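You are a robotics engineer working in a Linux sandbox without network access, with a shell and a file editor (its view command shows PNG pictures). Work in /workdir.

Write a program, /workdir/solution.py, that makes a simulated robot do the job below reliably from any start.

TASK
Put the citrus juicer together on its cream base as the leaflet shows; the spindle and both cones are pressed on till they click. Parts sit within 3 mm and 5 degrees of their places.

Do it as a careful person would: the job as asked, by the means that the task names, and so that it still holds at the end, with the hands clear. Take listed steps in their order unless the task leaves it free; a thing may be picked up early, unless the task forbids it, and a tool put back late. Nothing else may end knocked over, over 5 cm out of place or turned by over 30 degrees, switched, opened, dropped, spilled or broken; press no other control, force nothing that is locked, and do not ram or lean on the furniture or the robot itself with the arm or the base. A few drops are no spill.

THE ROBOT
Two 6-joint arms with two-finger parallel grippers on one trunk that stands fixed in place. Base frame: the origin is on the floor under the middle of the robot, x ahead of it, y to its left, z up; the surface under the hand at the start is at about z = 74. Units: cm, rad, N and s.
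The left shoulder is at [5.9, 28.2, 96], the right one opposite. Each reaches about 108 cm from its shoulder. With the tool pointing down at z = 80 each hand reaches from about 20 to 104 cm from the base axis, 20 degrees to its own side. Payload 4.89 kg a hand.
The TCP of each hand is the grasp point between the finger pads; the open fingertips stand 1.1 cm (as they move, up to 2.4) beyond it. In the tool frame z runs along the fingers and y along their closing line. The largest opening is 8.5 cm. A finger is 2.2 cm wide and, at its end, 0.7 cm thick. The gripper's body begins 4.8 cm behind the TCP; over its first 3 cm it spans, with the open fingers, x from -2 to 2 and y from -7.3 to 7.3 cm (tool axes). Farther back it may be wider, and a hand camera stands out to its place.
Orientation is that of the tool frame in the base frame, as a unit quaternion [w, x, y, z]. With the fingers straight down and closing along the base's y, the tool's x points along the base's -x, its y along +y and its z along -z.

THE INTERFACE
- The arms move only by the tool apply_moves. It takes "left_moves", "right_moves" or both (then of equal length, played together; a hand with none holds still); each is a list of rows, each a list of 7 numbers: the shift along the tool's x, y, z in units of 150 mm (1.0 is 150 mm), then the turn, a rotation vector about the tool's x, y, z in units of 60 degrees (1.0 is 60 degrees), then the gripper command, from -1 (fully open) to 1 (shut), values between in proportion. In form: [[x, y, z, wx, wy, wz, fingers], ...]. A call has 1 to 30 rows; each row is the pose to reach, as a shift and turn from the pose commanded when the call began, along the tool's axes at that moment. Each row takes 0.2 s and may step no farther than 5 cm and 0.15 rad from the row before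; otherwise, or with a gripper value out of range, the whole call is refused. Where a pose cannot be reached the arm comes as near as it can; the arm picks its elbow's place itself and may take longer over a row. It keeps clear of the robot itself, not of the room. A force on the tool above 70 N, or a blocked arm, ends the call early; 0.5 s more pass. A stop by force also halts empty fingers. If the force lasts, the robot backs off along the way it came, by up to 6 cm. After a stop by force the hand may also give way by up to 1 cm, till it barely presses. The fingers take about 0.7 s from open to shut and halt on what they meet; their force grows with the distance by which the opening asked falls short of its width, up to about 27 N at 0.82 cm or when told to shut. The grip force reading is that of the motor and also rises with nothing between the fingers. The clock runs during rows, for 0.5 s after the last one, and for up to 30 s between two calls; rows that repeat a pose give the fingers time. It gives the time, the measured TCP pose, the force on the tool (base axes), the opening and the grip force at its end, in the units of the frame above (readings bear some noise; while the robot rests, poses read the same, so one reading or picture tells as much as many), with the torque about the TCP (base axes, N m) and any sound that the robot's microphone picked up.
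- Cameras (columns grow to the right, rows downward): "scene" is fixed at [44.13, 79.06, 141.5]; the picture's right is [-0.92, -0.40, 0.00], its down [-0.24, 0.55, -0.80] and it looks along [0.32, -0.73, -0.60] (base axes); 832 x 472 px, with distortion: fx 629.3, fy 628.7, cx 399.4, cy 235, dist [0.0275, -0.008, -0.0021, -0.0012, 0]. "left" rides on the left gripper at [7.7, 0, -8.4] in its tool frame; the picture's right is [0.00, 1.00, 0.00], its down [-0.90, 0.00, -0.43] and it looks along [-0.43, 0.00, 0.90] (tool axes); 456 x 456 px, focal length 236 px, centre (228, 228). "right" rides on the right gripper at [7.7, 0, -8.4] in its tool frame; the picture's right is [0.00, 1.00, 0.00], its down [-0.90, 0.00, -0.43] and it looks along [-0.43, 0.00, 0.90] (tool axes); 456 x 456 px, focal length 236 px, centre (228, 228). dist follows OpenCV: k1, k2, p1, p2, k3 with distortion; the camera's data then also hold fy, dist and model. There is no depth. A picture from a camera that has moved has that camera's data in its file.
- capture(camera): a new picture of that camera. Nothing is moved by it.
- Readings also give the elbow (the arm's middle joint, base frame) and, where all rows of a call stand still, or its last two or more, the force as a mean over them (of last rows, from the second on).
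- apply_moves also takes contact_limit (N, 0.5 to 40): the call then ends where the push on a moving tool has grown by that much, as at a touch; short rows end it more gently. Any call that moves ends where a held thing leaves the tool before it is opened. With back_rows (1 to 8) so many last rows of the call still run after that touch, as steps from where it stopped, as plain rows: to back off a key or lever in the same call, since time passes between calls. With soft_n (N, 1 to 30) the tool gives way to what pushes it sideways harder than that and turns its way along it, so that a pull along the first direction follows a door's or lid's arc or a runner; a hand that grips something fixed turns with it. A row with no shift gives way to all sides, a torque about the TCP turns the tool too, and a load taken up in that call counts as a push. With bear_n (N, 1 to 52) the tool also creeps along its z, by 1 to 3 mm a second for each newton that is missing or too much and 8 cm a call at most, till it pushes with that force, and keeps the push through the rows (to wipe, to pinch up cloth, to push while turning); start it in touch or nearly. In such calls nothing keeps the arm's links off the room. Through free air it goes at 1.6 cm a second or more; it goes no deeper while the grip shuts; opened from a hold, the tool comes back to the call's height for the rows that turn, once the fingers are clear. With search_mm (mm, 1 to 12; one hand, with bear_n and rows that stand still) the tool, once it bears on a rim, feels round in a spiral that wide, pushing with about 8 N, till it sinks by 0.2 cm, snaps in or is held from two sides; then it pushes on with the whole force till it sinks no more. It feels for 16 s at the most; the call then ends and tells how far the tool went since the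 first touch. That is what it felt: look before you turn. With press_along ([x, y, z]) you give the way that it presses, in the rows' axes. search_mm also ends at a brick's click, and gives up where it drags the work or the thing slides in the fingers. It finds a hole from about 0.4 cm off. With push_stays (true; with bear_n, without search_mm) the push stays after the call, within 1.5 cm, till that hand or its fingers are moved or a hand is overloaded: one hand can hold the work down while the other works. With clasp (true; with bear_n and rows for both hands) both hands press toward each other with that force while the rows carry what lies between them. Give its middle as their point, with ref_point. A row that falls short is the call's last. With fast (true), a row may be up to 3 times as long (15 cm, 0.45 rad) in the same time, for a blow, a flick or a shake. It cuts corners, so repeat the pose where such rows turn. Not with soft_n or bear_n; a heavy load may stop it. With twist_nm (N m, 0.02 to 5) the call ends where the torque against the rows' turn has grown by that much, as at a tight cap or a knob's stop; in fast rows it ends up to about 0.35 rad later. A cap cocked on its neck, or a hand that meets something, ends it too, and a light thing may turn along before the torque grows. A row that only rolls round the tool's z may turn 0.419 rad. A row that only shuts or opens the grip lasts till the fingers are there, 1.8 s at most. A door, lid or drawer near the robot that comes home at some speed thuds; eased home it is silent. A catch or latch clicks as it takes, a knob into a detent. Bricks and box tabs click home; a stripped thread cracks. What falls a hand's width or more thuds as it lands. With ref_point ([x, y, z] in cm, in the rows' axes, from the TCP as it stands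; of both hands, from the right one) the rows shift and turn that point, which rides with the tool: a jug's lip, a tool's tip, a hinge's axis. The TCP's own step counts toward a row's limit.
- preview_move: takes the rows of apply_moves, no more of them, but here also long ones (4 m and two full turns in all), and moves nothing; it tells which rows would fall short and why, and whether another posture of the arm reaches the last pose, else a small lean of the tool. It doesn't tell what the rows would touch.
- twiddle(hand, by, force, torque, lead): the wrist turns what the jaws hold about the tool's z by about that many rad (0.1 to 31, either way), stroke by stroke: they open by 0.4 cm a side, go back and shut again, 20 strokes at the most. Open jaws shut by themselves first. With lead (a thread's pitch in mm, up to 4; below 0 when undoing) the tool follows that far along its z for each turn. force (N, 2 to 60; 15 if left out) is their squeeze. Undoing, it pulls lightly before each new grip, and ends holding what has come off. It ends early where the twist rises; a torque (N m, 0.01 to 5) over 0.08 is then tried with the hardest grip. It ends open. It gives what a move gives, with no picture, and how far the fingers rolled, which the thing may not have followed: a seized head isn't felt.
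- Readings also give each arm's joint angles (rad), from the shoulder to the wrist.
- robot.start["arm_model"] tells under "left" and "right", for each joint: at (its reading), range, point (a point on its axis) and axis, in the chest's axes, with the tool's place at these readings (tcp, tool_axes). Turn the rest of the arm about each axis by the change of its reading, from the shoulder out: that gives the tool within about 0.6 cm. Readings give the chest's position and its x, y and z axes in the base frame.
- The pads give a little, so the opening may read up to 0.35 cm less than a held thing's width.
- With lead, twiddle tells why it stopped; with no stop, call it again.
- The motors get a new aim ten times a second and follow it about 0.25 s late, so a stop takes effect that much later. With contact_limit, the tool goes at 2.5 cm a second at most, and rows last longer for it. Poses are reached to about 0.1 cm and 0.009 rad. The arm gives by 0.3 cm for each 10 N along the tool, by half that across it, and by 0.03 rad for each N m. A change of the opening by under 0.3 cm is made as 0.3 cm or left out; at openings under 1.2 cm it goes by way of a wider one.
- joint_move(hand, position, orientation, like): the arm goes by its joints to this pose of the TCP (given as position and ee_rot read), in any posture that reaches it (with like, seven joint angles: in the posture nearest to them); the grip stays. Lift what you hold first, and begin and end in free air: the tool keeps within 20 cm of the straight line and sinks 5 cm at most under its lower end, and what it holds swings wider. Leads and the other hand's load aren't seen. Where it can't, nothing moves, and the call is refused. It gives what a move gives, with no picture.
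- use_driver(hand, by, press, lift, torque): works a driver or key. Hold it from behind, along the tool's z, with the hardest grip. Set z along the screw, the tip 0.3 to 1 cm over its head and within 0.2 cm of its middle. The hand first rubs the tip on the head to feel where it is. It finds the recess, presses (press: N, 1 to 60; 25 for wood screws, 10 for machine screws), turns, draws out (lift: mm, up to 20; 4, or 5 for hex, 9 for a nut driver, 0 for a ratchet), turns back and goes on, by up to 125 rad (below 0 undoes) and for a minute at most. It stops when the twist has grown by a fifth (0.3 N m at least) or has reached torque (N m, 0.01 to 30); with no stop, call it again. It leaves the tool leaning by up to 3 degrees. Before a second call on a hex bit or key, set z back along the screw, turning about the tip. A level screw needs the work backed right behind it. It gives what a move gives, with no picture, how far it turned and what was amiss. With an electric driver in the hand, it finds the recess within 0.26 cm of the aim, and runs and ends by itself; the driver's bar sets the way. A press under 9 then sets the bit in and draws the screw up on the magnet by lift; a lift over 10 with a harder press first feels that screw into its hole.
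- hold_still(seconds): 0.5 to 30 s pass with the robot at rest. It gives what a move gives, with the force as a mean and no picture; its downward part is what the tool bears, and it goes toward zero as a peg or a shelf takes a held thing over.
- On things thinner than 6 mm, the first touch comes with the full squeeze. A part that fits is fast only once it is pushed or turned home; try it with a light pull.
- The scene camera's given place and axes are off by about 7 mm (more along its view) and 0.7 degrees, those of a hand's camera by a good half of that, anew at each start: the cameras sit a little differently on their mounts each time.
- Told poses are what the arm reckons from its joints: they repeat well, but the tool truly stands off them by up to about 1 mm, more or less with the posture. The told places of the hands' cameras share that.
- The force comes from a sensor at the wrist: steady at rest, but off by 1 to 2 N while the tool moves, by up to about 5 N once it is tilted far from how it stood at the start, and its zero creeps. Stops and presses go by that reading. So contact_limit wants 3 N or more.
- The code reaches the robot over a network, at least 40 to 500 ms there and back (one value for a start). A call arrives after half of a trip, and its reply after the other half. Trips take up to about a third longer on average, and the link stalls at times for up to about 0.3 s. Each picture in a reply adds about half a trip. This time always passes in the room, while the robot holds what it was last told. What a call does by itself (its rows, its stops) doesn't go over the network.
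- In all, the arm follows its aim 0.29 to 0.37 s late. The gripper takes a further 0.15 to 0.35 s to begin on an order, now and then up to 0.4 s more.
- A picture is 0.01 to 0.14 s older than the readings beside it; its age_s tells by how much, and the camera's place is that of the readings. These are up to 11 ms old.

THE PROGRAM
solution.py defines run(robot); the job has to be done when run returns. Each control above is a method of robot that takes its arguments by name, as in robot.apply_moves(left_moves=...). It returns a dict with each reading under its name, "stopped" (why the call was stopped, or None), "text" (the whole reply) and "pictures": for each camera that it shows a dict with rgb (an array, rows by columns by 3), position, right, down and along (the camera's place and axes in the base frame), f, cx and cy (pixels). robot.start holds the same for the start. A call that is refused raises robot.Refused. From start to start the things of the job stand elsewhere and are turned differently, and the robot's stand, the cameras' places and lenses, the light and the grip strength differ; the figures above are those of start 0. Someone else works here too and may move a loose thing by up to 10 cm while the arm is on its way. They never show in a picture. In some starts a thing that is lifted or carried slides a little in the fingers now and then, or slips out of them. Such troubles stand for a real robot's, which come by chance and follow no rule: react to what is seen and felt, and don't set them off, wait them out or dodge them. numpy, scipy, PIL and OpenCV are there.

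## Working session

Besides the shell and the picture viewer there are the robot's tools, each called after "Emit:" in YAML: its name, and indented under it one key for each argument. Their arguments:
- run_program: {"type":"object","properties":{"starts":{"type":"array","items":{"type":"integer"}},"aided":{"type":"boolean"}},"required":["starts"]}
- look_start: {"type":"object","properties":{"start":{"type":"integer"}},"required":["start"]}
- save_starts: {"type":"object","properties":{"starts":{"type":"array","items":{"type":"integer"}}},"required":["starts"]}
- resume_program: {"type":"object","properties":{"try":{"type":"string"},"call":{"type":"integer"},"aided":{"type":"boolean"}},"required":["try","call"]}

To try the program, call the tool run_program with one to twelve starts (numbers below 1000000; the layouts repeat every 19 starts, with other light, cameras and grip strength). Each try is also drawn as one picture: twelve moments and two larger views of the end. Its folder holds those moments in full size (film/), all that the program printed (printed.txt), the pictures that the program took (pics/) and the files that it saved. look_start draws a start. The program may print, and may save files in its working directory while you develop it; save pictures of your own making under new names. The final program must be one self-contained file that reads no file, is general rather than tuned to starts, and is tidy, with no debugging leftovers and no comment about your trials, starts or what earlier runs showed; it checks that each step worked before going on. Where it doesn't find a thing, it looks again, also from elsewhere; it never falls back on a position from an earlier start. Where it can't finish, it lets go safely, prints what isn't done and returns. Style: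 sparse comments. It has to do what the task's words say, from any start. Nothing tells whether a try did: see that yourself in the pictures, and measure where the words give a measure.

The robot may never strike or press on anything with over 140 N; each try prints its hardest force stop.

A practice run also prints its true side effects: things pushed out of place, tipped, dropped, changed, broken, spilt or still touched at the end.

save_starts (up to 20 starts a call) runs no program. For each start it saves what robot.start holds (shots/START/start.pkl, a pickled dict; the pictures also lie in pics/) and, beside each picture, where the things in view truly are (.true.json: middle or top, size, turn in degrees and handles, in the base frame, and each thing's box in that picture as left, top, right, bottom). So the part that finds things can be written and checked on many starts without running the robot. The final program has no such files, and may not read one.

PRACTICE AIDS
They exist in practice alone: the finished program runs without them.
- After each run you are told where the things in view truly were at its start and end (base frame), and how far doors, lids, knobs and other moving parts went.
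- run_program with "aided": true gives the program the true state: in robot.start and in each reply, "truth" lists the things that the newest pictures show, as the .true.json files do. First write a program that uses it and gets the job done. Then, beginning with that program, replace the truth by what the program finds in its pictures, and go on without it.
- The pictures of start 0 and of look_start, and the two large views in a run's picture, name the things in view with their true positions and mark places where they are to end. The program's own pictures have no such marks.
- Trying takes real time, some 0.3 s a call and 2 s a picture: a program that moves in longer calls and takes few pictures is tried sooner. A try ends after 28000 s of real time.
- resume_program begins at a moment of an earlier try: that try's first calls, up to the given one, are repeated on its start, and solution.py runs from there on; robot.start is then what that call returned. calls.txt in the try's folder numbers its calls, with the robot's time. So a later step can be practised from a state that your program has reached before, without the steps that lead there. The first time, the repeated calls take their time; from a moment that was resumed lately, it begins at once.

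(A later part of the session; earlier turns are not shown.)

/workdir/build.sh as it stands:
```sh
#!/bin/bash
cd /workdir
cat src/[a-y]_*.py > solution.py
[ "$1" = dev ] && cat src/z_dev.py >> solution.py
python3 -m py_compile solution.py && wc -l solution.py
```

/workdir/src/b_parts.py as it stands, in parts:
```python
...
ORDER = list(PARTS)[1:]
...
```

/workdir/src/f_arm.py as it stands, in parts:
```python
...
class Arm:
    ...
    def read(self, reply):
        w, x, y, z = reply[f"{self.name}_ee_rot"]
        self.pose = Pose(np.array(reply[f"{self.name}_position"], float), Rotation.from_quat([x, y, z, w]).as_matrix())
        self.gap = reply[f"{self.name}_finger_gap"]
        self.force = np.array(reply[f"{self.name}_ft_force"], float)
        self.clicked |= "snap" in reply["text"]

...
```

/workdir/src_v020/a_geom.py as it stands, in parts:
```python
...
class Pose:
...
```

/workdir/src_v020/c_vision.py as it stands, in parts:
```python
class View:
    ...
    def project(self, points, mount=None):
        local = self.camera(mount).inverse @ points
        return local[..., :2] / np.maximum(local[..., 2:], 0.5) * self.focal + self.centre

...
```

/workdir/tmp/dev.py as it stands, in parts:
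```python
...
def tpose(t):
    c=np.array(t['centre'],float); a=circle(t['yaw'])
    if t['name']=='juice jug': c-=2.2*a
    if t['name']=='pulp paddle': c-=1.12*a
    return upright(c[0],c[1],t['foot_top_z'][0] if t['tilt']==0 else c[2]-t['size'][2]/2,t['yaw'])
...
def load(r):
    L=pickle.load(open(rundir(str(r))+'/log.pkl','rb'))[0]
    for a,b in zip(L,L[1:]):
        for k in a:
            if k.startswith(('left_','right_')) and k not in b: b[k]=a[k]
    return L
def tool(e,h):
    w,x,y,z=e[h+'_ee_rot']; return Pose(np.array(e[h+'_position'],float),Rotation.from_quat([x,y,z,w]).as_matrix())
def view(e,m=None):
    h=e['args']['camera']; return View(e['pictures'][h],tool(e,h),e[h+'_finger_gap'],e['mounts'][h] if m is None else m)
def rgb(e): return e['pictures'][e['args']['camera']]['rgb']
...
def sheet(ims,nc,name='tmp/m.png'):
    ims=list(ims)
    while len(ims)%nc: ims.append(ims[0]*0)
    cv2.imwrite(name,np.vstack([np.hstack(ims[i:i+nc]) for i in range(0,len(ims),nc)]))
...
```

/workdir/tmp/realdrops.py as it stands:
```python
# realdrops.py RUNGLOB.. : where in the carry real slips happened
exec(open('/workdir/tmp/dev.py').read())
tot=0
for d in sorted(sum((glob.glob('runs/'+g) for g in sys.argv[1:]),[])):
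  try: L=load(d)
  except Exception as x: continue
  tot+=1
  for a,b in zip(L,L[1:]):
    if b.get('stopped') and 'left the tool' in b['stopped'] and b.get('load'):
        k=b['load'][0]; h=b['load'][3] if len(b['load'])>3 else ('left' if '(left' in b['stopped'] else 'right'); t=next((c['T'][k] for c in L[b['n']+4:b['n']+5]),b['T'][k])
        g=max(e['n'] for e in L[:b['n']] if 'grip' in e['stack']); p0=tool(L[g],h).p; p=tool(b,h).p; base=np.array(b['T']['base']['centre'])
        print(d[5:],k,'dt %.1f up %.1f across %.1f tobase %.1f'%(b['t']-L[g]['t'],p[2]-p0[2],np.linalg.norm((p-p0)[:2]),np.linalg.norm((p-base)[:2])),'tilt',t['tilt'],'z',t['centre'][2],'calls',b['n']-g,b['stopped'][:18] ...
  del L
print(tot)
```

Emit:
run_program:
  starts: [35,36,38,39]
  aided: true

```text
start 35: the program ran to its end; ended at 977 s after 357 calls; force stops 0; side effects: none; picture: runs/026_start35/film.png
truly, at the start (base frame, cm): juicer base middle [77.9, 4.1, 78.6], turned -87.0 degrees; juice jug middle [94.9, 37.8, 77.2], turned 87.0 degrees; fine sieve middle [70.4, 24.0, 75.2], turned 177.0 degrees; pulp basket middle [74.9, -15.8, 75.7], turned -100.0 degrees; pulp paddle middle [76.7, -34.3, 75.6], turned 153.0 degrees; dome lid middle [99.4, -23.5, 79.0], turned -73.0 degrees; drive spindle middle [75.9, 38.1, 80.0], turned -92.0 degrees; small cone middle [92.1, 1.5, 75.8], turned -18.0 degrees; large cone middle [92.0, 23.0, 76.8], turned -87.0 degrees; spindle block middle [75.9, 38.1, 75.7], turned -92.0 degrees
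truly, at the end (base frame, cm): juicer base middle [77.9, 4.1, 78.6], turned -87.0 degrees; juice jug middle [77.9, 1.9, 84.2], turned -92.0 degrees; fine sieve middle [77.9, 4.1, 86.7], turned -179.0 degrees; pulp basket middle [77.8, 4.0, 88.0], turned -90.0 degrees; pulp paddle middle [77.0, 4.7, 88.7], turned 150.0 degrees; dome lid middle [99.4, -23.5, 79.0], turned -73.0 degrees; drive spindle middle [77.9, 4.1, 86.5], turned 121.0 degrees; small cone middle [74.3, 2.3, 88.6], turned 59.0 degrees; large cone middle [92.0, 23.0, 76.8], turned -87.0 degrees
spindle: dev drop
sieve: dev drop
small cone: dev drop
small cone: it cannot be taken from where it is
small cone: it cannot be taken from where it is
small cone: it cannot be taken from where it is
small cone: it cannot be taken from where it is
small cone: it cannot be taken from where it is
small cone: it cannot be taken from where it is
small cone: it cannot be taken from where it is
small cone: it cannot be taken from where it is
small cone: it cannot be taken from where it is
small cone: it cannot be taken from where it is
small cone: it cannot be taken from where it is
small cone: it cannot be taken from where it is
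small cone: it cannot be taken from where it is
Stopped: the small cone would not go on. Not put on: small cone, large cone, lid.

start 36: the program ran to its end; ended at 586 s after 226 calls; force stops 0; side effects: none; picture: runs/026_start36/film.png
truly, at the start (base frame, cm): juicer base middle [80.3, 5.1, 78.6], turned -93.0 degrees; juice jug middle [90.0, 38.5, 77.2], turned 81.0 degrees; fine sieve middle [80.5, 22.5, 75.2], turned -90.0 degrees; pulp basket middle [82.8, -14.6, 75.7], turned -86.0 degrees; pulp paddle middle [75.7, -35.5, 75.6], turned 0.0 degrees; dome lid middle [103.2, -32.9, 79.0], turned -116.0 degrees; drive spindle middle [75.1, 40.4, 80.0], turned -80.0 degrees; small cone middle [66.5, -7.9, 75.8], turned -84.0 degrees; large cone middle [61.5, 4.1, 76.8], turned -131.0 degrees; spindle block middle [75.1, 40.4, 75.7], turned -80.0 degrees
truly, at the end (base frame, cm): juicer base middle [80.3, 5.1, 78.6], turned -93.0 degrees; juice jug middle [80.3, 2.9, 84.2], turned -91.0 degrees; fine sieve middle [80.5, 22.5, 75.2], turned -90.0 degrees; pulp basket middle [82.8, -14.6, 75.7], turned -86.0 degrees; pulp paddle middle [75.7, -35.5, 75.6], turned 0.0 degrees; dome lid middle [103.2, -32.9, 79.0], turned -116.0 degrees; drive spindle middle [79.1, 24.1, 76.0], turned -57.0 degrees; small cone middle [66.5, -7.9, 75.8], turned -84.0 degrees; large cone middle [61.5, 4.1, 76.8], turned -131.0 degrees; spindle block middle [75.1, 40.4, 75.7], turned -80.0 degrees
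spindle: dev drop
Stopped: the spindle is not to be found. Not put on: spindle, sieve, basket, paddle, small cone, large cone, lid.

start 38: the program ran to its end; ended at 1196 s after 613 calls; force stops 0; side effects: none; picture: runs/026_start38/film.png
truly, at the start (base frame, cm): juicer base middle [76.0, 5.0, 78.6], turned -90.0 degrees; juice jug middle [87.1, 27.2, 77.2], turned -86.0 degrees; fine sieve middle [67.4, 24.4, 75.2], turned -112.0 degrees; pulp basket middle [78.0, -12.5, 75.7], turned -69.0 degrees; pulp paddle middle [66.9, -31.0, 75.6], turned 151.0 degrees; dome lid middle [88.5, -30.8, 79.0], turned -174.0 degrees; drive spindle middle [72.1, 40.1, 80.0], turned -83.0 degrees; small cone middle [50.1, -17.5, 75.8], turned 115.0 degrees; large cone middle [89.9, 3.3, 76.8], turned 24.0 degrees; spindle block middle [72.1, 40.1, 75.7], turned -83.0 degrees
truly, at the end (base frame, cm): juicer base middle [76.0, 5.0, 78.6], turned -90.0 degrees; juice jug middle [76.1, 2.8, 84.2], turned -88.0 degrees; fine sieve middle [76.1, 5.0, 86.7], turned -62.0 degrees; pulp basket middle [76.0, 5.1, 88.0], turned -60.0 degrees; pulp paddle middle [75.0, 5.5, 88.7], turned 150.0 degrees; dome lid middle [76.1, 5.0, 93.9], turned -144.0 degrees; large cone middle [76.0, 5.0, 93.4], turned -63.0 degrees; spindle block middle [72.1, 40.1, 75.7], turned -83.0 degrees
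spindle: dev drop
sieve: dev drop
basket: it is not where it was
small cone: dev drop
large cone: dev drop
large cone: there is no clear way

start 39: the program ran to its end; ended at 1117 s after 542 calls; force stops 0; side effects: none; picture: runs/026_start39/film.png
truly, at the start (base frame, cm): juicer base middle [76.2, 11.5, 78.6], turned -89.0 degrees; juice jug middle [91.3, 42.2, 77.2], turned 82.0 degrees; fine sieve middle [73.9, 30.1, 75.2], turned -90.0 degrees; pulp basket middle [59.5, -6.1, 75.7], turned -99.0 degrees; pulp paddle middle [72.6, -34.6, 75.6], turned 16.0 degrees; dome lid middle [91.2, -11.5, 79.0], turned 27.0 degrees; drive spindle middle [59.4, 36.8, 80.0], turned -58.0 degrees; small cone middle [85.7, 25.7, 75.8], turned -22.0 degrees; large cone middle [93.2, 8.6, 76.8], turned -85.0 degrees; spindle block middle [59.4, 36.8, 75.7], turned -58.0 degrees
truly, at the end (base frame, cm): juicer base middle [76.3, 11.5, 78.6], turned -89.0 degrees; juice jug middle [76.3, 9.4, 84.2], turned -92.0 degrees; fine sieve middle [76.4, 11.5, 86.7], turned -171.0 degrees; pulp basket middle [76.4, 11.5, 88.0], turned -78.0 degrees; pulp paddle middle [77.0, 12.3, 88.7], turned 43.0 degrees; dome lid middle [76.2, 11.5, 93.9], turned 47.0 degrees; large cone middle [76.3, 11.5, 93.4], turned -101.0 degrees; spindle block middle [59.4, 36.8, 75.7], turned -58.0 degrees
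spindle: dev drop
sieve: dev drop
sieve: it is not where it was
small cone: dev drop
large cone: dev drop
large cone: it came to rest on nothing
```

```bash
cd /workdir && cat > tmp/p36.py <<'E'
exec(open('/workdir/tmp/dev.py').read())
L=load('026_start36')
C=[i for i,e in enumerate(L) if e['call']=='capture' and e['part']=='spindle' and 'find' in e['stack']]
print(L[-1]['T']['spindle'])
ims=[]
for i in C[:3]:
    e=L[i]; v=view(e); c=v.project(np.array([[79.1,24.1,76.0]]))[0]
    s=3.0; M=np.array([[-s,0,235+s*c[0]],[0,-s,235+s*c[1]]])
    ims.append(cv2.warpAffine(np.ascontiguousarray(rgb(e)[...,::-1]),M,(470,470),flags=cv2.INTER_CUBIC)); print(i,e['stack'][:5],c)
sheet(ims,3)
E
timeout 300 python3 tmp/p36.py; timeout 280 python3 tmp/realdrops.py 'runs/02[01]_start*' | tail -30
```

```text
{'name': 'drive spindle', 'centre': [79.1, 24.1, 76.0], 'size': [2.0, 2.0, 10.9], 'yaw': -57.0, 'tilt': 79, 'foot_top_z': [73.7, 78.2]}
101 ['look', 'look_from', 'find', 'find_again', 'persist'] [320.12  21.89]
104 ['look', 'look_from', 'examine', 'find', 'find_again'] [224.66 210.07]
106 ['look', 'look_from', 'examine', 'find', 'find_again'] [222.83 209.4 ]
0
```

View /workdir/tmp/m.png

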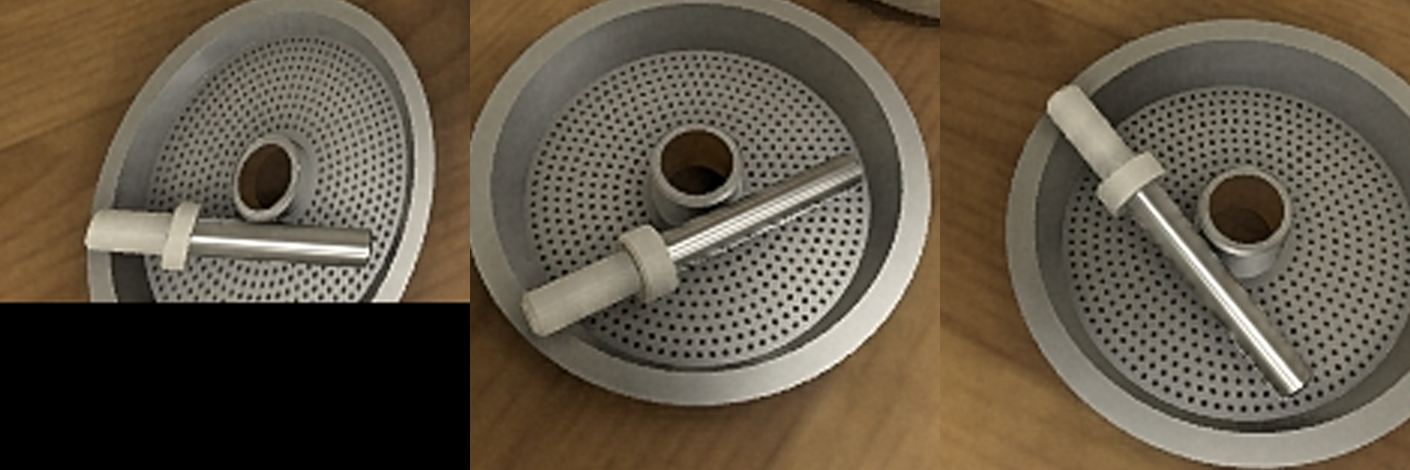

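```bash
cd /workdir && cat tmp/realdrops.py; timeout 500 python3 tmp/realdrops.py '0[12][0-9]_start*' | tail -50
```

```text
# realdrops.py RUNGLOB.. : where in the carry real slips happened
exec(open('/workdir/tmp/dev.py').read())
tot=0
for d in sorted(sum((glob.glob('runs/'+g) for g in sys.argv[1:]),[])):
  try: L=load(d)
  except Exception as x: continue
  tot+=1
  for a,b in zip(L,L[1:]):
    if b.get('stopped') and 'left the tool' in b['stopped'] and b.get('load'):
        k=b['load'][0]; h=b['load'][3] if len(b['load'])>3 else ('left' if '(left' in b['stopped'] else 'right'); t=next((c['T'][k] for c in L[b['n']+4:b['n']+5]),b['T'][k])
        g=max(e['n'] for e in L[:b['n']] if 'grip' in e['stack']); p0=tool(L[g],h).p; p=tool(b,h).p; base=np.array(b['T']['base']['centre'])
        print(d[5:],k,'dt %.1f up %.1f across %.1f tobase %.1f'%(b['t']-L[g]['t'],p[2]-p0[2],np.linalg.norm((p-p0)[:2]),np.linalg.norm((p-base)[:2])),'tilt',t['tilt'],'z',t['centre'][2],'calls',b['n']-g,b['stopped'][:18])
  del L
print(tot)
010_start1 paddle dt 3.5 up 12.0 across 0.1 tobase 46.9 tilt 0 z 75.6 calls 3 stopped in row 5 (
010_start1 large cone dt 3.8 up 15.7 across 0.0 tobase 17.1 tilt 132 z 76.2 calls 3 stopped in row 6 (
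012_start0 jug dt 2.1 up 2.2 across 0.0 tobase 26.8 tilt 0 z 77.2 calls 1 stopped in row 3 (
012_start0 jug dt 2.9 up 11.0 across 0.0 tobase 27.0 tilt 0 z 77.2 calls 2 stopped in row 4 (
013_start1 large cone dt 4.3 up 20.2 across 0.1 tobase 17.1 tilt 125 z 76.3 calls 2 stopped in row 9 (
013_start4 sieve dt 2.8 up 12.6 across 0.1 tobase 22.9 tilt 0 z 75.2 calls 2 stopped in row 5 (
013_start5 sieve dt 1.7 up 2.0 across 0.0 tobase 20.5 tilt 0 z 75.2 calls 1 stopped in row 3 (
013_start5 lid dt 4.0 up 15.8 across 0.0 tobase 36.8 tilt 0 z 79.0 calls 2 stopped in row 7 (
014_start1 basket dt 1.7 up 2.0 across 0.0 tobase 24.3 tilt 0 z 75.7 calls 1 stopped in row 3 (
014_start10 basket dt 4.3 up 12.4 across 3.1 tobase 21.4 tilt 0 z 75.7 calls 3 stopped in row 5 (
014_start10 paddle dt 3.1 up 13.0 across 0.1 tobase 26.3 tilt 0 z 75.6 calls 2 stopped in row 5 (
014_start10 paddle dt 4.0 up 20.4 across 0.1 tobase 25.3 tilt 0 z 75.6 calls 2 stopped in row 8 (
014_start10 lid dt 93.2 up 23.4 across 2.5 tobase 32.0 tilt 0 z 79.0 calls 65 stopped in row 15 
014_start13 small cone dt 3.9 up 19.3 across 0.0 tobase 18.4 tilt 0 z 75.8 calls 2 stopped in row 8 (
014_start16 small cone dt 3.2 up 10.1 across 0.0 tobase 14.1 tilt 0 z 75.8 calls 2 stopped in row 4 (
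015_start29 sieve dt 6.0 up 20.3 across 10.1 tobase 10.1 tilt 0 z 75.2 calls 3 stopped in row 5 (
020_start29 sieve dt 3.5 up 13.0 across 0.1 tobase 20.2 tilt 0 z 75.2 calls 2 stopped in row 5 (
020_start30 jug dt 2.7 up 10.2 across 0.1 tobase 39.9 tilt 0 z 77.2 calls 2 stopped in row 4 (
021_start44 jug dt 2.8 up 11.3 across 0.0 tobase 27.6 tilt 0 z 77.2 calls 2 stopped in row 4 (
021_start44 basket dt 4.3 up 14.7 across 3.0 tobase 21.4 tilt 0 z 75.7 calls 3 stopped in row 6 (
021_start44 large cone dt 4.2 up 22.5 across 6.0 tobase 16.9 tilt 132 z 76.2 calls 2 stopped in row 9 (
021_start47 sieve dt 4.3 up 20.4 across 0.1 tobase 21.3 tilt 0 z 75.2 calls 2 stopped in row 8 (
021_start51 sieve dt 3.5 up 18.7 across 0.1 tobase 21.3 tilt 0 z 75.2 calls 2 stopped in row 8 (
021_start53 basket dt 3.3 up 11.8 across 0.1 tobase 19.5 tilt 0 z 75.7 calls 2 stopped in row 5 (
021_start53 paddle dt 6.9 up 20.4 across 18.6 tobase 17.3 tilt 0 z 75.6 calls 3 stopped in row 8 (
022_start29 paddle dt 1.7 up 3.4 across 0.2 tobase 2.7 tilt 153 z 89.2 calls 1 stopped in row 5 (
022_start29 paddle dt 1.6 up 3.4 across 0.1 tobase 2.9 tilt 154 z 89.2 calls 1 stopped in row 5 (
022_start30 lid dt 2.3 up 2.5 across 0.2 tobase 33.4 tilt 0 z 79.0 calls 2 stopped in row 1 (
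84
```

```bash
cd /workdir && ./build.sh dev && df -h /workdir | tail -1
```

```text
1411 solution.py
/dev/vda        252G   11G   71G  13% /
```

Emit:
run_program:
  starts: [54,55,56,57,58,59,60,61,62,63,64,65]
  aided: true

```text
start 54: the program ran to its end; ended at 507 s after 289 calls; force stops 0; side effects: none; picture: runs/027_start54/film.png
truly, at the start (base frame, cm): juicer base middle [77.9, 4.1, 78.6], turned -87.0 degrees; juice jug middle [94.9, 37.8, 77.2], turned 87.0 degrees; fine sieve middle [70.4, 24.0, 75.2], turned 177.0 degrees; pulp basket middle [74.9, -15.8, 75.7], turned -100.0 degrees; pulp paddle middle [76.7, -34.3, 75.6], turned 153.0 degrees; dome lid middle [99.4, -23.5, 79.0], turned -73.0 degrees; drive spindle middle [75.9, 38.1, 80.0], turned -92.0 degrees; small cone middle [92.1, 1.5, 75.8], turned -18.0 degrees; large cone middle [92.0, 23.0, 76.8], turned -87.0 degrees; spindle block middle [75.9, 38.1, 75.7], turned -92.0 degrees
truly, at the end (base frame, cm): juicer base middle [77.9, 4.1, 78.6], turned -87.0 degrees; juice jug middle [78.0, 2.0, 84.2], turned -89.0 degrees; fine sieve middle [77.9, 4.1, 86.7], turned 158.0 degrees; pulp basket middle [77.9, 4.0, 88.0], turned -90.0 degrees; pulp paddle middle [76.9, 4.6, 88.7], turned 150.0 degrees; dome lid middle [77.9, 4.1, 93.9], turned -63.0 degrees; large cone middle [77.9, 4.1, 93.4], turned -107.0 degrees

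start 55: the program ran to its end; ended at 627 s after 321 calls; force stops 0; side effects: none; picture: runs/027_start55/film.png
truly, at the start (base frame, cm): juicer base middle [80.3, 5.1, 78.6], turned -93.0 degrees; juice jug middle [90.0, 38.5, 77.2], turned 81.0 degrees; fine sieve middle [80.5, 22.5, 75.2], turned -90.0 degrees; pulp basket middle [82.8, -14.6, 75.7], turned -86.0 degrees; pulp paddle middle [75.7, -35.5, 75.6], turned 0.0 degrees; dome lid middle [103.2, -32.9, 79.0], turned -116.0 degrees; drive spindle middle [75.1, 40.4, 80.0], turned -80.0 degrees; small cone middle [66.5, -7.9, 75.8], turned -84.0 degrees; large cone middle [61.5, 4.1, 76.8], turned -131.0 degrees; spindle block middle [75.1, 40.4, 75.7], turned -80.0 degrees
truly, at the end (base frame, cm): juicer base middle [87.5, 0.0, 78.6], turned -93.0 degrees; juice jug middle [87.5, -2.2, 84.2], turned -90.0 degrees; fine sieve middle [87.4, 0.0, 86.7], turned -110.0 degrees; pulp basket middle [87.5, 0.0, 88.0], turned -66.0 degrees; pulp paddle middle [88.4, 0.5, 88.7], turned 30.0 degrees; dome lid middle [87.4, 0.0, 93.9], turned -95.0 degrees; small cone middle [87.5, 0.0, 92.2], turned -75.0 degrees; large cone middle [87.5, 0.0, 93.4], turned -131.0 degrees; spindle block middle [75.1, 40.4, 75.7], turned -80.0 degrees
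large cone: it slipped out of the hand

start 56: the program ran to its end; ended at 400 s after 256 calls; force stops 0; side effects: none; picture: runs/027_start56/film.png
truly, at the start (base frame, cm): juicer base middle [68.3, 5.1, 78.6], turned -91.0 degrees; juice jug middle [73.7, 48.5, 77.2], turned -4.0 degrees; fine sieve middle [70.5, 23.0, 75.2], turned -76.0 degrees; pulp basket middle [59.9, -12.7, 75.7], turned 8.0 degrees; pulp paddle middle [52.7, -30.6, 75.6], turned 179.0 degrees; dome lid middle [80.4, -32.0, 79.0], turned -22.0 degrees; drive spindle middle [57.1, 31.2, 80.0], turned -92.0 degrees; small cone middle [81.7, 5.8, 75.8], turned -105.0 degrees; large cone middle [88.5, 18.0, 76.8], turned 112.0 degrees; spindle block middle [57.1, 31.2, 75.7], turned -92.0 degrees
truly, at the end (base frame, cm): juicer base middle [68.3, 5.1, 78.6], turned -91.0 degrees; juice jug middle [68.3, 2.9, 84.2], turned -90.0 degrees; pulp basket middle [68.4, 5.1, 88.0], turned 28.0 degrees; pulp paddle middle [67.4, 5.7, 88.7], turned 149.0 degrees; dome lid middle [68.3, 5.0, 93.9], turned 8.0 degrees; large cone middle [68.3, 5.1, 93.4], turned 101.0 degrees; spindle block middle [57.1, 31.2, 75.7], turned -92.0 degrees

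start 57: the program ran to its end; ended at 1137 s after 411 calls; force stops 0; side effects: none; picture: runs/027_start57/film.png
truly, at the start (base frame, cm): juicer base middle [76.0, 5.0, 78.6], turned -90.0 degrees; juice jug middle [87.1, 27.2, 77.2], turned -86.0 degrees; fine sieve middle [67.4, 24.4, 75.2], turned -112.0 degrees; pulp basket middle [78.0, -12.5, 75.7], turned -69.0 degrees; pulp paddle middle [66.9, -31.0, 75.6], turned 151.0 degrees; dome lid middle [88.5, -30.8, 79.0], turned -174.0 degrees; drive spindle middle [72.1, 40.1, 80.0], turned -83.0 degrees; small cone middle [50.1, -17.5, 75.8], turned 115.0 degrees; large cone middle [89.9, 3.3, 76.8], turned 24.0 degrees; spindle block middle [72.1, 40.1, 75.7], turned -83.0 degrees
truly, at the end (base frame, cm): juicer base middle [76.0, 5.0, 78.6], turned -90.0 degrees; juice jug middle [76.0, 2.9, 84.2], turned -90.0 degrees; fine sieve middle [76.1, 5.0, 86.7], turned -132.0 degrees; pulp basket middle [76.0, 5.0, 88.0], turned -104.0 degrees; pulp paddle middle [75.0, 5.6, 88.7], turned 149.0 degrees; dome lid middle [116.0, -32.3, 78.6], turned -20.0 degrees; large cone middle [76.0, 5.0, 93.4], turned 44.0 degrees; spindle block middle [72.1, 40.1, 75.7], turned -83.0 degrees
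lid: it slipped out of the hand
lid: it slipped out of the hand
Stopped: the lid is not to be found. Not put on: lid.

start 58: the program ran to its end; ended at 561 s after 262 calls; force stops 0; side effects: none; picture: runs/027_start58/film.png
truly, at the start (base frame, cm): juicer base middle [76.2, 11.5, 78.6], turned -89.0 degrees; juice jug middle [91.3, 42.2, 77.2], turned 82.0 degrees; fine sieve middle [73.9, 30.1, 75.2], turned -90.0 degrees; pulp basket middle [59.5, -6.1, 75.7], turned -99.0 degrees; pulp paddle middle [72.6, -34.6, 75.6], turned 16.0 degrees; dome lid middle [91.2, -11.5, 79.0], turned 27.0 degrees; drive spindle middle [59.4, 36.8, 80.0], turned -58.0 degrees; small cone middle [85.7, 25.7, 75.8], turned -22.0 degrees; large cone middle [93.2, 8.6, 76.8], turned -85.0 degrees; spindle block middle [59.4, 36.8, 75.7], turned -58.0 degrees
truly, at the end (base frame, cm): juicer base middle [76.2, 11.5, 78.6], turned -89.0 degrees; juice jug middle [76.2, 9.2, 84.2], turned -93.0 degrees; fine sieve middle [76.2, 11.4, 86.7], turned -100.0 degrees; pulp basket middle [76.2, 11.4, 88.0], turned -79.0 degrees; pulp paddle middle [77.2, 12.0, 88.7], turned 29.0 degrees; dome lid middle [76.1, 11.4, 93.9], turned 47.0 degrees; large cone middle [76.2, 11.5, 93.4], turned -25.0 degrees; spindle block middle [59.4, 36.8, 75.7], turned -58.0 degrees

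start 59: the program ran to its end; ended at 462 s after 269 calls; force stops 0; side effects: none; picture: runs/027_start59/film.png
truly, at the start (base frame, cm): juicer base middle [71.1, -4.4, 78.6], turned -161.0 degrees; juice jug middle [88.2, 37.8, 77.2], turned 74.0 degrees; fine sieve middle [77.1, 17.3, 75.2], turned -95.0 degrees; pulp basket middle [54.7, -27.1, 75.7], turned 166.0 degrees; pulp paddle middle [75.0, -28.4, 75.6], turned -144.0 degrees; dome lid middle [91.0, -16.9, 79.0], turned -11.0 degrees; drive spindle middle [62.6, 19.9, 80.0], turned -93.0 degrees; small cone middle [93.0, 18.9, 75.8], turned 0.0 degrees; large cone middle [91.3, -0.5, 76.8], turned -149.0 degrees; spindle block middle [62.6, 19.9, 75.7], turned -93.0 degrees
truly, at the end (base frame, cm): juicer base middle [71.1, -4.4, 78.6], turned -161.0 degrees; juice jug middle [71.0, -6.6, 84.2], turned -91.0 degrees; fine sieve middle [71.0, -4.4, 86.7], turned -116.0 degrees; pulp basket middle [71.1, -4.3, 88.0], turned -174.0 degrees; pulp paddle middle [71.0, -5.5, 88.7], turned -89.0 degrees; dome lid middle [71.1, -4.4, 93.9], turned -1.0 degrees; large cone middle [71.1, -4.4, 93.4], turned -151.0 degrees

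start 60: the program ran to its end; ended at 390 s after 174 calls; force stops 0; side effects: cj jug is still touched; picture: runs/027_start60/film.png
truly, at the start (base frame, cm): juicer base middle [81.0, 10.0, 78.6], turned -90.0 degrees; juice jug middle [94.5, 39.1, 77.2], turned 4.0 degrees; fine sieve middle [73.1, 27.3, 75.2], turned 90.0 degrees; pulp basket middle [77.8, -10.0, 75.7], turned 158.0 degrees; pulp paddle middle [71.5, -29.6, 75.6], turned 24.0 degrees; dome lid middle [98.2, -16.0, 79.0], turned -64.0 degrees; drive spindle middle [78.2, 40.9, 80.0], turned -99.0 degrees; small cone middle [100.6, 4.0, 75.8], turned 56.0 degrees; large cone middle [95.2, 24.2, 76.8], turned 170.0 degrees; spindle block middle [78.2, 40.9, 75.7], turned -99.0 degrees
truly, at the end (base frame, cm): juicer base middle [87.6, 7.1, 78.6], turned -89.0 degrees; juice jug middle [46.2, 50.0, 105.9], turned -57.0 degrees; fine sieve middle [73.1, 27.3, 75.2], turned 90.0 degrees; pulp basket middle [77.8, -10.0, 75.7], turned 158.0 degrees; pulp paddle middle [71.5, -29.6, 75.6], turned 24.0 degrees; dome lid middle [98.2, -16.0, 79.0], turned -64.0 degrees; drive spindle middle [78.2, 40.9, 80.0], turned -99.0 degrees; small cone middle [68.5, 6.4, 75.8], turned -103.0 degrees; large cone middle [95.2, 24.2, 76.8], turned 170.0 degrees
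jug: it came to rest on nothing
jug: it came to rest on nothing
jug: it came to rest on nothing
jug: it came to rest on nothing
jug: it came to rest on nothing
jug: it came to rest on nothing
jug: it came to rest on nothing
jug: it came to rest on nothing
jug: it came to rest on nothing
jug: it came to rest on nothing
jug: it came to rest on nothing
jug: it came to rest on nothing
jug: it came to rest on nothing
jug: it came to rest on nothing
Stopped: the jug would not go on. Not put on: jug, spindle, sieve, basket, paddle, small cone, large cone, lid.

start 61: the program ran to its end; ended at 577 s after 289 calls; force stops 0; side effects: none; picture: runs/027_start61/film.png
truly, at the start (base frame, cm): juicer base middle [72.6, -4.8, 78.6], turned -97.0 degrees; juice jug middle [86.9, 36.2, 77.2], turned 176.0 degrees; fine sieve middle [85.5, 14.1, 75.2], turned -20.0 degrees; pulp basket middle [77.6, -26.6, 75.7], turned -90.0 degrees; pulp paddle middle [71.2, -49.7, 75.6], turned -97.0 degrees; dome lid middle [96.3, -36.3, 79.0], turned -58.0 degrees; drive spindle middle [66.1, 16.1, 80.0], turned -66.0 degrees; small cone middle [64.6, -19.5, 75.8], turned 171.0 degrees; large cone middle [91.4, -6.1, 76.8], turned 176.0 degrees; spindle block middle [66.1, 16.1, 75.7], turned -66.0 degrees
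truly, at the end (base frame, cm): juicer base middle [72.6, -4.8, 78.6], turned -97.0 degrees; juice jug middle [72.6, -7.1, 84.2], turned -90.0 degrees; fine sieve middle [72.6, -4.8, 86.7], turned -40.0 degrees; pulp basket middle [72.5, -4.8, 88.0], turned -70.0 degrees; pulp paddle middle [72.7, -5.9, 88.7], turned -89.0 degrees; dome lid middle [72.5, -4.8, 93.9], turned -38.0 degrees; drive spindle middle [72.6, -4.8, 86.5], turned -76.0 degrees; small cone middle [72.6, -4.8, 92.2], turned -160.0 degrees; large cone middle [72.6, -4.8, 93.4], turned -93.0 degrees
large cone: it slipped out of the hand

start 62: the program ran to its end; ended at 661 s after 389 calls; force stops 0; side effects: none; picture: runs/027_start62/film.png
truly, at the start (base frame, cm): juicer base middle [72.6, 5.1, 78.6], turned -87.0 degrees; juice jug middle [87.4, 44.3, 77.2], turned -85.0 degrees; fine sieve middle [82.6, 23.2, 75.2], turned -178.0 degrees; pulp basket middle [71.2, -12.8, 75.7], turned -87.0 degrees; pulp paddle middle [67.0, -38.3, 75.6], turned 40.0 degrees; dome lid middle [88.6, -27.8, 79.0], turned 102.0 degrees; drive spindle middle [64.7, 34.2, 80.0], turned -104.0 degrees; small cone middle [54.1, -20.3, 75.8], turned 44.0 degrees; large cone middle [88.9, -1.4, 76.8], turned -127.0 degrees; spindle block middle [64.7, 34.2, 75.7], turned -104.0 degrees
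truly, at the end (base frame, cm): juicer base middle [72.6, 5.1, 78.6], turned -87.0 degrees; juice jug middle [72.6, 2.8, 84.2], turned -89.0 degrees; fine sieve middle [72.6, 5.0, 86.7], turned 161.0 degrees; pulp basket middle [72.6, 4.9, 88.0], turned -87.0 degrees; pulp paddle middle [73.6, 5.6, 88.7], turned 30.0 degrees; dome lid middle [72.6, 5.1, 93.9], turned 115.0 degrees; large cone middle [72.6, 5.1, 93.4], turned -126.0 degrees; spindle block middle [64.7, 34.2, 75.7], turned -104.0 degrees
jug: it is not where it was
lid: it does not go in

start 63: the program ran to its end; ended at 568 s after 297 calls; force stops 0; side effects: none; picture: runs/027_start63/film.png
truly, at the start (base frame, cm): juicer base middle [72.2, -4.1, 78.6], turned -91.0 degrees; juice jug middle [92.1, 24.3, 77.2], turned 88.0 degrees; fine sieve middle [75.4, 16.9, 75.2], turned -88.0 degrees; pulp basket middle [77.2, -21.8, 75.7], turned -5.0 degrees; pulp paddle middle [68.2, -40.1, 75.6], turned 135.0 degrees; dome lid middle [86.6, -46.3, 79.0], turned -116.0 degrees; drive spindle middle [61.3, 13.7, 80.0], turned -90.0 degrees; small cone middle [91.4, -14.2, 75.8], turned 50.0 degrees; large cone middle [93.4, -0.2, 76.8], turned 11.0 degrees; spindle block middle [61.3, 13.7, 75.7], turned -90.0 degrees
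truly, at the end (base frame, cm): juicer base middle [72.2, -4.1, 78.6], turned -91.0 degrees; juice jug middle [72.2, -6.2, 84.2], turned -90.0 degrees; fine sieve middle [72.2, -4.1, 86.7], turned -108.0 degrees; pulp basket middle [72.3, -4.1, 88.0], turned 14.0 degrees; pulp paddle middle [71.2, -3.6, 88.7], turned 150.0 degrees; dome lid middle [72.2, -4.1, 93.9], turned -86.0 degrees; large cone middle [72.2, -4.1, 93.4], turned 11.0 degrees
basket: it is not where it was

start 64: the program ran to its end; ended at 504 s after 258 calls; force stops 0; side effects: none; picture: runs/027_start64/film.png
truly, at the start (base frame, cm): juicer base middle [62.1, 0.2, 78.6], turned 87.0 degrees; juice jug middle [84.3, 34.5, 77.2], turned 92.0 degrees; fine sieve middle [67.2, 17.4, 75.2], turned -98.0 degrees; pulp basket middle [75.0, -17.1, 75.7], turned 11.0 degrees; pulp paddle middle [79.9, -35.0, 75.6], turned -150.0 degrees; dome lid middle [95.5, -32.5, 79.0], turned 92.0 degrees; drive spindle middle [58.6, 31.6, 80.0], turned -60.0 degrees; small cone middle [82.1, 8.2, 75.8], turned -139.0 degrees; large cone middle [88.1, -0.8, 76.8], turned -23.0 degrees; spindle block middle [58.6, 31.6, 75.7], turned -60.0 degrees
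truly, at the end (base frame, cm): juicer base middle [62.1, 0.2, 78.6], turned 87.0 degrees; juice jug middle [62.1, -1.9, 84.2], turned -92.0 degrees; pulp basket middle [62.1, 0.3, 88.0], turned 31.0 degrees; pulp paddle middle [62.1, -0.9, 88.7], turned -90.0 degrees; dome lid middle [62.1, 0.2, 93.9], turned 122.0 degrees; small cone middle [62.1, 0.2, 92.2], turned -158.0 degrees; large cone middle [62.1, 0.2, 93.4], turned -13.0 degrees; spindle block middle [58.6, 31.6, 75.7], turned -60.0 degrees

start 65: the program ran to its end; ended at 416 s after 258 calls; force stops 0; side effects: none; picture: runs/027_start65/film.png
truly, at the start (base frame, cm): juicer base middle [79.2, -1.9, 78.6], turned -78.0 degrees; juice jug middle [96.3, 21.7, 77.2], turned 80.0 degrees; fine sieve middle [80.5, 17.5, 75.2], turned -90.0 degrees; pulp basket middle [68.6, -24.4, 75.7], turned 30.0 degrees; pulp paddle middle [80.0, -43.1, 75.6], turned -52.0 degrees; dome lid middle [96.5, -27.9, 79.0], turned -89.0 degrees; drive spindle middle [66.5, 29.1, 80.0], turned -59.0 degrees; small cone middle [98.1, -13.8, 75.8], turned -59.0 degrees; large cone middle [59.9, 8.0, 76.8], turned 179.0 degrees; spindle block middle [66.5, 29.1, 75.7], turned -59.0 degrees
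truly, at the end (base frame, cm): juicer base middle [79.2, -1.9, 78.6], turned -78.0 degrees; juice jug middle [79.2, -4.1, 84.2], turned -90.0 degrees; fine sieve middle [79.2, -1.9, 86.7], turned -100.0 degrees; pulp basket middle [79.1, -1.9, 88.0], turned 50.0 degrees; pulp paddle middle [80.1, -1.4, 88.7], turned 29.0 degrees; dome lid middle [79.1, -1.9, 93.9], turned -67.0 degrees; drive spindle middle [79.2, -1.9, 86.5], turned -79.0 degrees; small cone middle [79.2, -1.9, 92.2], turned -80.0 degrees; large cone middle [79.2, -1.9, 93.4], turned 170.0 degrees; spindle block middle [66.5, 29.1, 75.7], turned -59.0 degrees
```

```bash
cd /workdir && cat > tmp/p60.py <<'E'
exec(open('/workdir/tmp/dev.py').read())
L=load('027_start60')
for i,e in enumerate(L[:135]):
    if e['part']!='jug': continue
    st='/'.join(x for x in e['stack'][::-1] if x not in('persist','install','send','move','go','follow','<lambda>','look','look_from','<listcomp>'))
    T=tool(e,'left'); t=e['T']
    print(i,round(e['t']),st,T.p.round(1),round(180-T.tilt),round(e['left_finger_gap'],2),np.round(e['left_ft_force'],1),'base',t['base']['centre'][:2],e['poses']['base'][0][:2].round(1),'jug',t['jug']['centre'],(e.get('stopped') or '')[:50])
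E
timeout 300 python3 tmp/p60.py | cut -c1-220 | head -50
```

```text
81 191 put_on/travel [69.2  6.2 89.4] 30 5.84 [-1.4  0.2 -1.7] base [87.6, 7.1] [87.5  7.1] jug [94.5, 39.1, 77.2] 
82 193 put_on/travel [87.5  7.2 89.4] 5 5.84 [-0.3 -0.7  0.4] base [87.6, 7.1] [87.5  7.1] jug [94.5, 39.1, 77.2] Traceback (most recent call last):
  File "/workdir/tmp/p60.py", line 7, in <module>
    print(i,round(e['t']),st,T.p.round(1),round(180-T.tilt),round(e['left_finger_gap'],2),np.round(e['left_ft_force'],1),'base',t['base']['centre'][:2],e['poses']['base'][0][:2].round(1),'jug',t['jug']['centre'],(e.get('stopped') or '')[:50])
                  ~^^^^^
KeyError: 't'
```

```bash
cd /workdir && timeout 200 python3 tmp/realdrops.py '027_start*'; cat > tmp/p57.py <<'E'
exec(open('/workdir/tmp/dev.py').read())
L=load('027_start57')
n=0
for i,e in enumerate(L):
    if e['part']!='lid': continue
    if not(e['call']=='capture' or e.get('stopped') or 'grip' in e['stack']): continue
    st='/'.join(x for x in e['stack'][::-1] if x not in('persist','install','send','move','go','follow','<lambda>','look','look_from','<listcomp>'))
    h=e['args'].get('camera','right');T=tool(e,h); t=e['T']['lid']
    print(i,round(e['t']),h[0],st,T.p.round(1),round(180-T.tilt),round(e[h+'_finger_gap'],2),t['centre'],t['tilt'],(e.get('stopped') or '')[:50]); n+=1
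    if n>34: break
E
timeout 300 python3 tmp/p57.py | cut -c1-200
```

```text
027_start55 large cone dt 6.2 up 22.6 across 9.1 tobase 17.5 tilt 0 z 76.8 calls 3 stopped in row 4 (
027_start57 lid dt 3.9 up 15.6 across 0.0 tobase 37.9 tilt 0 z 79.0 calls 2 stopped in row 7 (
027_start57 lid dt 4.8 up 24.7 across 0.1 tobase 35.9 tilt 141 z 78.6 calls 2 stopped in row 10 
027_start61 large cone dt 4.7 up 22.6 across 6.0 tobase 13.8 tilt 0 z 76.8 calls 2 stopped in row 9 (
12Traceback (most recent call last):
  File "/workdir/tmp/p57.py", line 9, in <module>
    print(i,round(e['t']),h[0],st,T.p.round(1),round(180-T.tilt),round(e[h+'_finger_gap'],2),t['centre'],t['tilt'],(e.get('stopped') or '')[:50]); n+=1
                  ~^^^^^
KeyError: 't'
```

```bash
cd /workdir && sed -i "s/round(e\['t'\])/round(e.get('t',0))/" tmp/p60.py tmp/p57.py; timeout 300 python3 tmp/p60.py | cut -c1-220 | head -32;  timeout 300 python3 tmp/p57.py | cut -c1-200 | tail -24
```

```text
81 191 put_on/travel [69.2  6.2 89.4] 30 5.84 [-1.4  0.2 -1.7] base [87.6, 7.1] [87.5  7.1] jug [94.5, 39.1, 77.2] 
82 193 put_on/travel [87.5  7.2 89.4] 5 5.84 [-0.3 -0.7  0.4] base [87.6, 7.1] [87.5  7.1] jug [94.5, 39.1, 77.2] 
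83 0 put_on [87.5  7.2 89.4] 5 5.84 [-0.3 -0.7  0.4] base [87.6, 7.1] [87.5  7.1] jug [94.5, 39.1, 77.2] 
84 196 put_on/pick/grip [87.4  7.2 89.5] 5 4.96 [-0.5 -0.6 -0.1] base [87.6, 7.1] [87.6  7.2] jug [94.5, 39.1, 77.2] 
85 200 put_on/pick/travel [92.4 39.  89.5] 5 4.96 [-0.2 -0.8 -0.5] base [87.6, 7.1] [87.6  7.2] jug [94.5, 39.1, 77.2] 
86 201 put_on/pick/travel [92.4 38.9 87.3] 5 4.96 [-0.1  0.1  0.2] base [87.6, 7.1] [87.6  7.2] jug [94.5, 39.1, 77.2] 
87 0 put_on/pick/sight [92.4 38.9 87.3] 5 4.96 [-0.1  0.1  0.2] base [87.6, 7.1] [87.6  7.2] jug [94.5, 39.1, 77.2] 
88 203 put_on/pick [92.2 38.9 84.4] 5 4.96 [-0.2 -0.4  0.1] base [87.6, 7.1] [87.6  7.2] jug [94.5, 39.1, 77.2] 
89 0 put_on/pick/sight [92.2 38.9 84.4] 5 4.96 [-0.2 -0.4  0.1] base [87.6, 7.1] [87.6  7.2] jug [94.5, 39.1, 77.2] 
90 205 put_on/pick [92.3 38.9 84.4] 5 4.96 [ 0.2 -0.2  0.2] base [87.6, 7.1] [87.6  7.2] jug [94.5, 39.1, 77.2] 
91 209 put_on/pick [92.3 38.9 77.3] 5 4.96 [-0.2 -0.4  0.8] base [87.6, 7.1] [87.6  7.2] jug [94.5, 39.1, 77.2] 
92 0 put_on/pick/sight [92.3 38.9 77.3] 5 4.96 [-0.2 -0.4  0.8] base [87.6, 7.1] [87.6  7.2] jug [94.5, 39.1, 77.2] 
93 212 put_on/pick/grip [92.3 38.9 77.3] 5 3.16 [-0.8 -0.1  2.3] base [87.6, 7.1] [87.6  7.2] jug [94.5, 39.1, 77.3] 
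94 214 put_on/pick [92.2 38.8 79.3] 5 3.16 [ 0.3 -0.6 -1.3] base [87.6, 7.1] [87.6  7.2] jug [94.4, 39.1, 79.2] 
95 216 put_on/bring/travel [92.2 38.9 88.7] 5 3.16 [ 0.4  0.  -1.7] base [87.6, 7.1] [87.6  7.2] jug [94.4, 39.1, 88.7] 
96 220 put_on/bring/travel [87.3  7.2 88.6] 5 3.16 [-0.3 -0.2 -1.1] base [87.6, 7.1] [87.6  7.2] jug [87.4, 5.0, 88.5] 
97 0 put_on/bring [87.3  7.2 88.6] 5 3.16 [-0.3 -0.2 -1.1] base [87.6, 7.1] [87.6  7.2] jug [87.4, 5.0, 88.5] 
98 222 put_on/lower [87.5  7.2 88.6] 5 3.16 [ 0.1  0.  -0.9] base [87.6, 7.1] [87.6  7.2] jug [87.5, 5.0, 88.5] 
99 227 put_on/lower [87.5  7.2 84.6] 5 3.16 [ 0.2 -0.5 -0.5] base [87.6, 7.1] [87.6  7.2] jug [87.6, 5.0, 84.5] 
100 228 free_hands/grip [87.5  7.2 84.6] 5 3.16 [ 0.1 -0.6 -0.5] base [87.6, 7.1] [87.6  7.2] jug [87.6, 5.0, 84.5] 
101 230 free_hands [87.4  7.2 88.6] 5 3.16 [-0.5 -0.3 -1.2] base [87.6, 7.1] [87.6  7.2] jug [87.5, 5.0, 88.5] 
102 232 free_hands [76.5 11.9 88.5] 6 3.16 [ 0.2 -0.5 -0.8] base [87.6, 7.1] [87.6  7.2] jug [76.5, 9.7, 88.4] 
103 236 free_hands [92.2 38.9 88.6] 6 3.12 [-0.4 -0.3 -0.9] base [87.6, 7.1] [87.6  7.2] jug [94.3, 39.3, 88.5] 
104 238 free_hands [92.4 38.9 82.6] 6 3.12 [-0.2 -0.4 -0.7] base [87.6, 7.1] [87.6  7.2] jug [94.6, 39.2, 82.5] 
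105 239 free_hands/set_down/lower [92.3 38.9 82.6] 6 3.12 [-0.1 -0.1 -1.2] base [87.6, 7.1] [87.6  7.2] jug [94.5, 39.2, 82.5] 
106 244 free_hands/set_down/lower [92.3 39.  77.9] 5 3.12 [ 0.  -0.1 -1.1] base [87.6, 7.1] [87.6  7.2] jug [94.5, 39.3, 77.7] 
107 245 free_hands/grip [92.3 39.  77.9] 5 3.12 [-0.1 -0.4 -0.9] base [87.6, 7.1] [87.6  7.2] jug [94.5, 39.3, 77.7] 
108 246 free_hands [92.3 39.  78.8] 5 3.12 [ 0.1  0.  -0.9] base [87.6, 7.1] [87.6  7.2] jug [94.5, 39.3, 78.7] 
109 248 free_hands [92.3 39.  82.5] 5 3.12 [-0.4  0.1 -2.1] base [87.6, 7.1] [87.6  7.2] jug [94.5, 39.3, 82.4] 
110 249 free_hands/set_down/lower [92.3 38.9 82.5] 6 3.12 [-0.4 -0.3 -1.2] base [87.6, 7.1] [87.6  7.2] jug [94.5, 39.2, 82.4] 
111 254 free_hands/set_down/lower [92.3 38.9 77.9] 6 3.12 [-0.3 -0.4 -1.2] base [87.6, 7.1] [87.6  7.2] jug [94.5, 39.2, 77.8] 
112 256 free_hands/grip [92.3 38.9 77.9] 6 3.12 [-0.1 -0.3 -1.1] base [87.6, 7.1] [87.6  7.2] jug [94.5, 39.2, 77.8] 
274 0 l find_again/find_stack [ 76.1   5.  110.1] 0 8.53 [89.7, -28.3, 79.0] 0 
276 0 l find_again/find_stack [ 76.1   5.  110.1] 0 8.53 [89.7, -28.3, 79.0] 0 
281 514 r find_again/find/grip [ 84.1 -30.1 107.9] 15 8.47 [89.7, -28.3, 79.0] 0 
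282 0 r find_again/find [ 84.1 -30.1 107.9] 15 8.47 [89.7, -28.3, 79.0] 0 
285 0 r find_again/find/examine [ 89.7 -28.3  96.5] 0 8.47 [89.7, -28.3, 79.0] 0 
287 0 r find_again/find/examine [ 89.8 -28.4  96.4] 0 8.47 [89.7, -28.3, 79.0] 0 
290 0 r put_on [ 75.8   4.8 103. ] 10 8.47 [89.7, -28.3, 79.0] 0 
291 560 r put_on/pick/grip [ 75.8   4.8 103. ] 10 4.32 [89.7, -28.3, 79.0] 0 
294 0 r put_on/pick/sight [ 89.6 -28.3  91. ] 10 4.32 [89.7, -28.3, 79.0] 0 
296 0 r put_on/pick/sight [ 89.4 -28.4  88. ] 10 4.32 [89.7, -28.3, 79.0] 0 
299 0 r put_on/pick/sight [ 89.5 -28.3  85.1] 10 4.32 [89.7, -28.3, 79.0] 0 
300 573 r put_on/pick/grip [ 89.4 -28.3  85.1] 10 2.52 [89.6, -28.3, 79.0] 0 
302 578 r put_on/bring/travel [ 89.4 -28.3 109.9] 10 0.0 [99.4, -29.5, 83.7] 58 stopped in row 10 (right hand): the held thing lef
303 579 r free_hands/grip [ 89.4 -28.3 109.9] 10 0.0 [115.4, -31.9, 78.9] 149 
304 580 r free_hands/grip [ 89.4 -28.3 109.9] 10 1.5 [116.0, -32.3, 78.6] 141 
310 0 l find_again/find_stack [ 76.    4.9 110. ] 0 8.53 [116.0, -32.3, 78.6] 141 
312 0 l find_again/find_stack [ 76.2   5.  110.1] 0 8.53 [116.0, -32.3, 78.6] 141 
314 0 l find_again/find_stack [ 76.1   5.  110.1] 0 8.53 [116.0, -32.3, 78.6] 141 
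319 610 r find_again/find/grip [ 80.4 -36.9 107.8] 15 8.47 [116.0, -32.3, 78.6] 141 
320 0 r find_again/find [ 80.4 -36.9 107.8] 15 8.47 [116.0, -32.3, 78.6] 141 
322 0 r find_again/find [ 80.6 -17.  108. ] 15 8.47 [116.0, -32.3, 78.6] 141 
325 0 r find_again/find [ 62.5 -43.  112. ] 8 8.47 [116.0, -32.3, 78.6] 141 
327 0 r find_again/find [ 56.5 -13.  111.9] 0 8.47 [116.0, -32.3, 78.6] 141 
332 0 l find_again/find [ 80.5   3.  108. ] 15 8.53 [116.0, -32.3, 78.6] 141 
```

```bash
cd /workdir && cat > tmp/slide.py <<'E'
exec(open('/workdir/tmp/dev.py').read())
out=[]
for d in sorted(glob.glob('runs/02[017]_start*')):
    L=load(d)
    for i,e in enumerate(L[:-1]):
        if e['call']=='capture' and e['stack'][2]=='bring' and L[i+1]['load']:
            k=e['load'][0]; h=e['load'][3]; T=tool(e,h); t=e['T'][k]
            if t['tilt']>10: continue
            b0=T@Pose(*e['load'][1:3]); b1=T@Pose(*L[i+1]['load'][1:3]); tp=tpose(t)
            out.append((d[5:],i,k,tp.p[2]-b0.p[2],b1.p[2]-tp.p[2],np.linalg.norm((b1.p-tp.p)[:2]),t['tilt']))
pickle.dump(out,open('tmp/slide.pkl','wb'))
for k in ORDER:
    a=np.array([o[3:] for o in out if o[2]==k]); print(k,len(a),'true slide',np.percentile(a[:,0],[0,10,50,100]),'err z',np.percentile(a[:,1],[0,10,50,90,100]),'xy',np.percentile(a[:,2],[50,90,100]))
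for o in out:
    if abs(o[4])>0.35 or o[3]<-0.4: print(o[:3],np.round(o[3:],2))
E
timeout 500 python3 tmp/slide.py
```

```text
jug 6 true slide [-0.28 -0.23 -0.06  0.02] err z [-0.06 -0.02  0.04  0.24  0.27] xy [0.07 0.14 0.16]
spindle 6 true slide [-0.06 -0.05 -0.04  0.04] err z [-0.12 -0.1  -0.    0.25  0.36] xy [0.12 0.17 0.17]
sieve 4 true slide [-0.13 -0.12 -0.06  0.09] err z [-0.12 -0.08  0.06  0.12  0.14] xy [0.09 0.12 0.12]
basket 2 true slide [-0.17 -0.16 -0.12 -0.07] err z [0.06 0.07 0.1  0.14 0.15] xy [0.06 0.06 0.06]
paddle 1 true slide [-0.02 -0.02 -0.02 -0.02] err z [0.11 0.11 0.11 0.11 0.11] xy [0.14 0.14 0.14]
small cone 1 true slide [-0.01 -0.01 -0.01 -0.01] err z [-0.06 -0.06 -0.06 -0.06 -0.06] xy [0.18 0.18 0.18]
large cone 2 true slide [-0.13 -0.11 -0.01  0.12] err z [-0.14 -0.1   0.04  0.19  0.23] xy [0.06 0.07 0.07]Traceback (most recent call last):
  File "/workdir/tmp/slide.py", line 13, in <module>
    a=np.array([o[3:] for o in out if o[2]==k]); print(k,len(a),'true slide',np.percentile(a[:,0],[0,10,50,100]),'err z',np.percentile(a[:,1],[0,10,50,90,100]),'xy',np.percentile(a[:,2],[50,90,100]))
                                                                                           ~^^^^^
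IndexError: too many indices for array: array is 1-dimensional, but 2 were indexed
```

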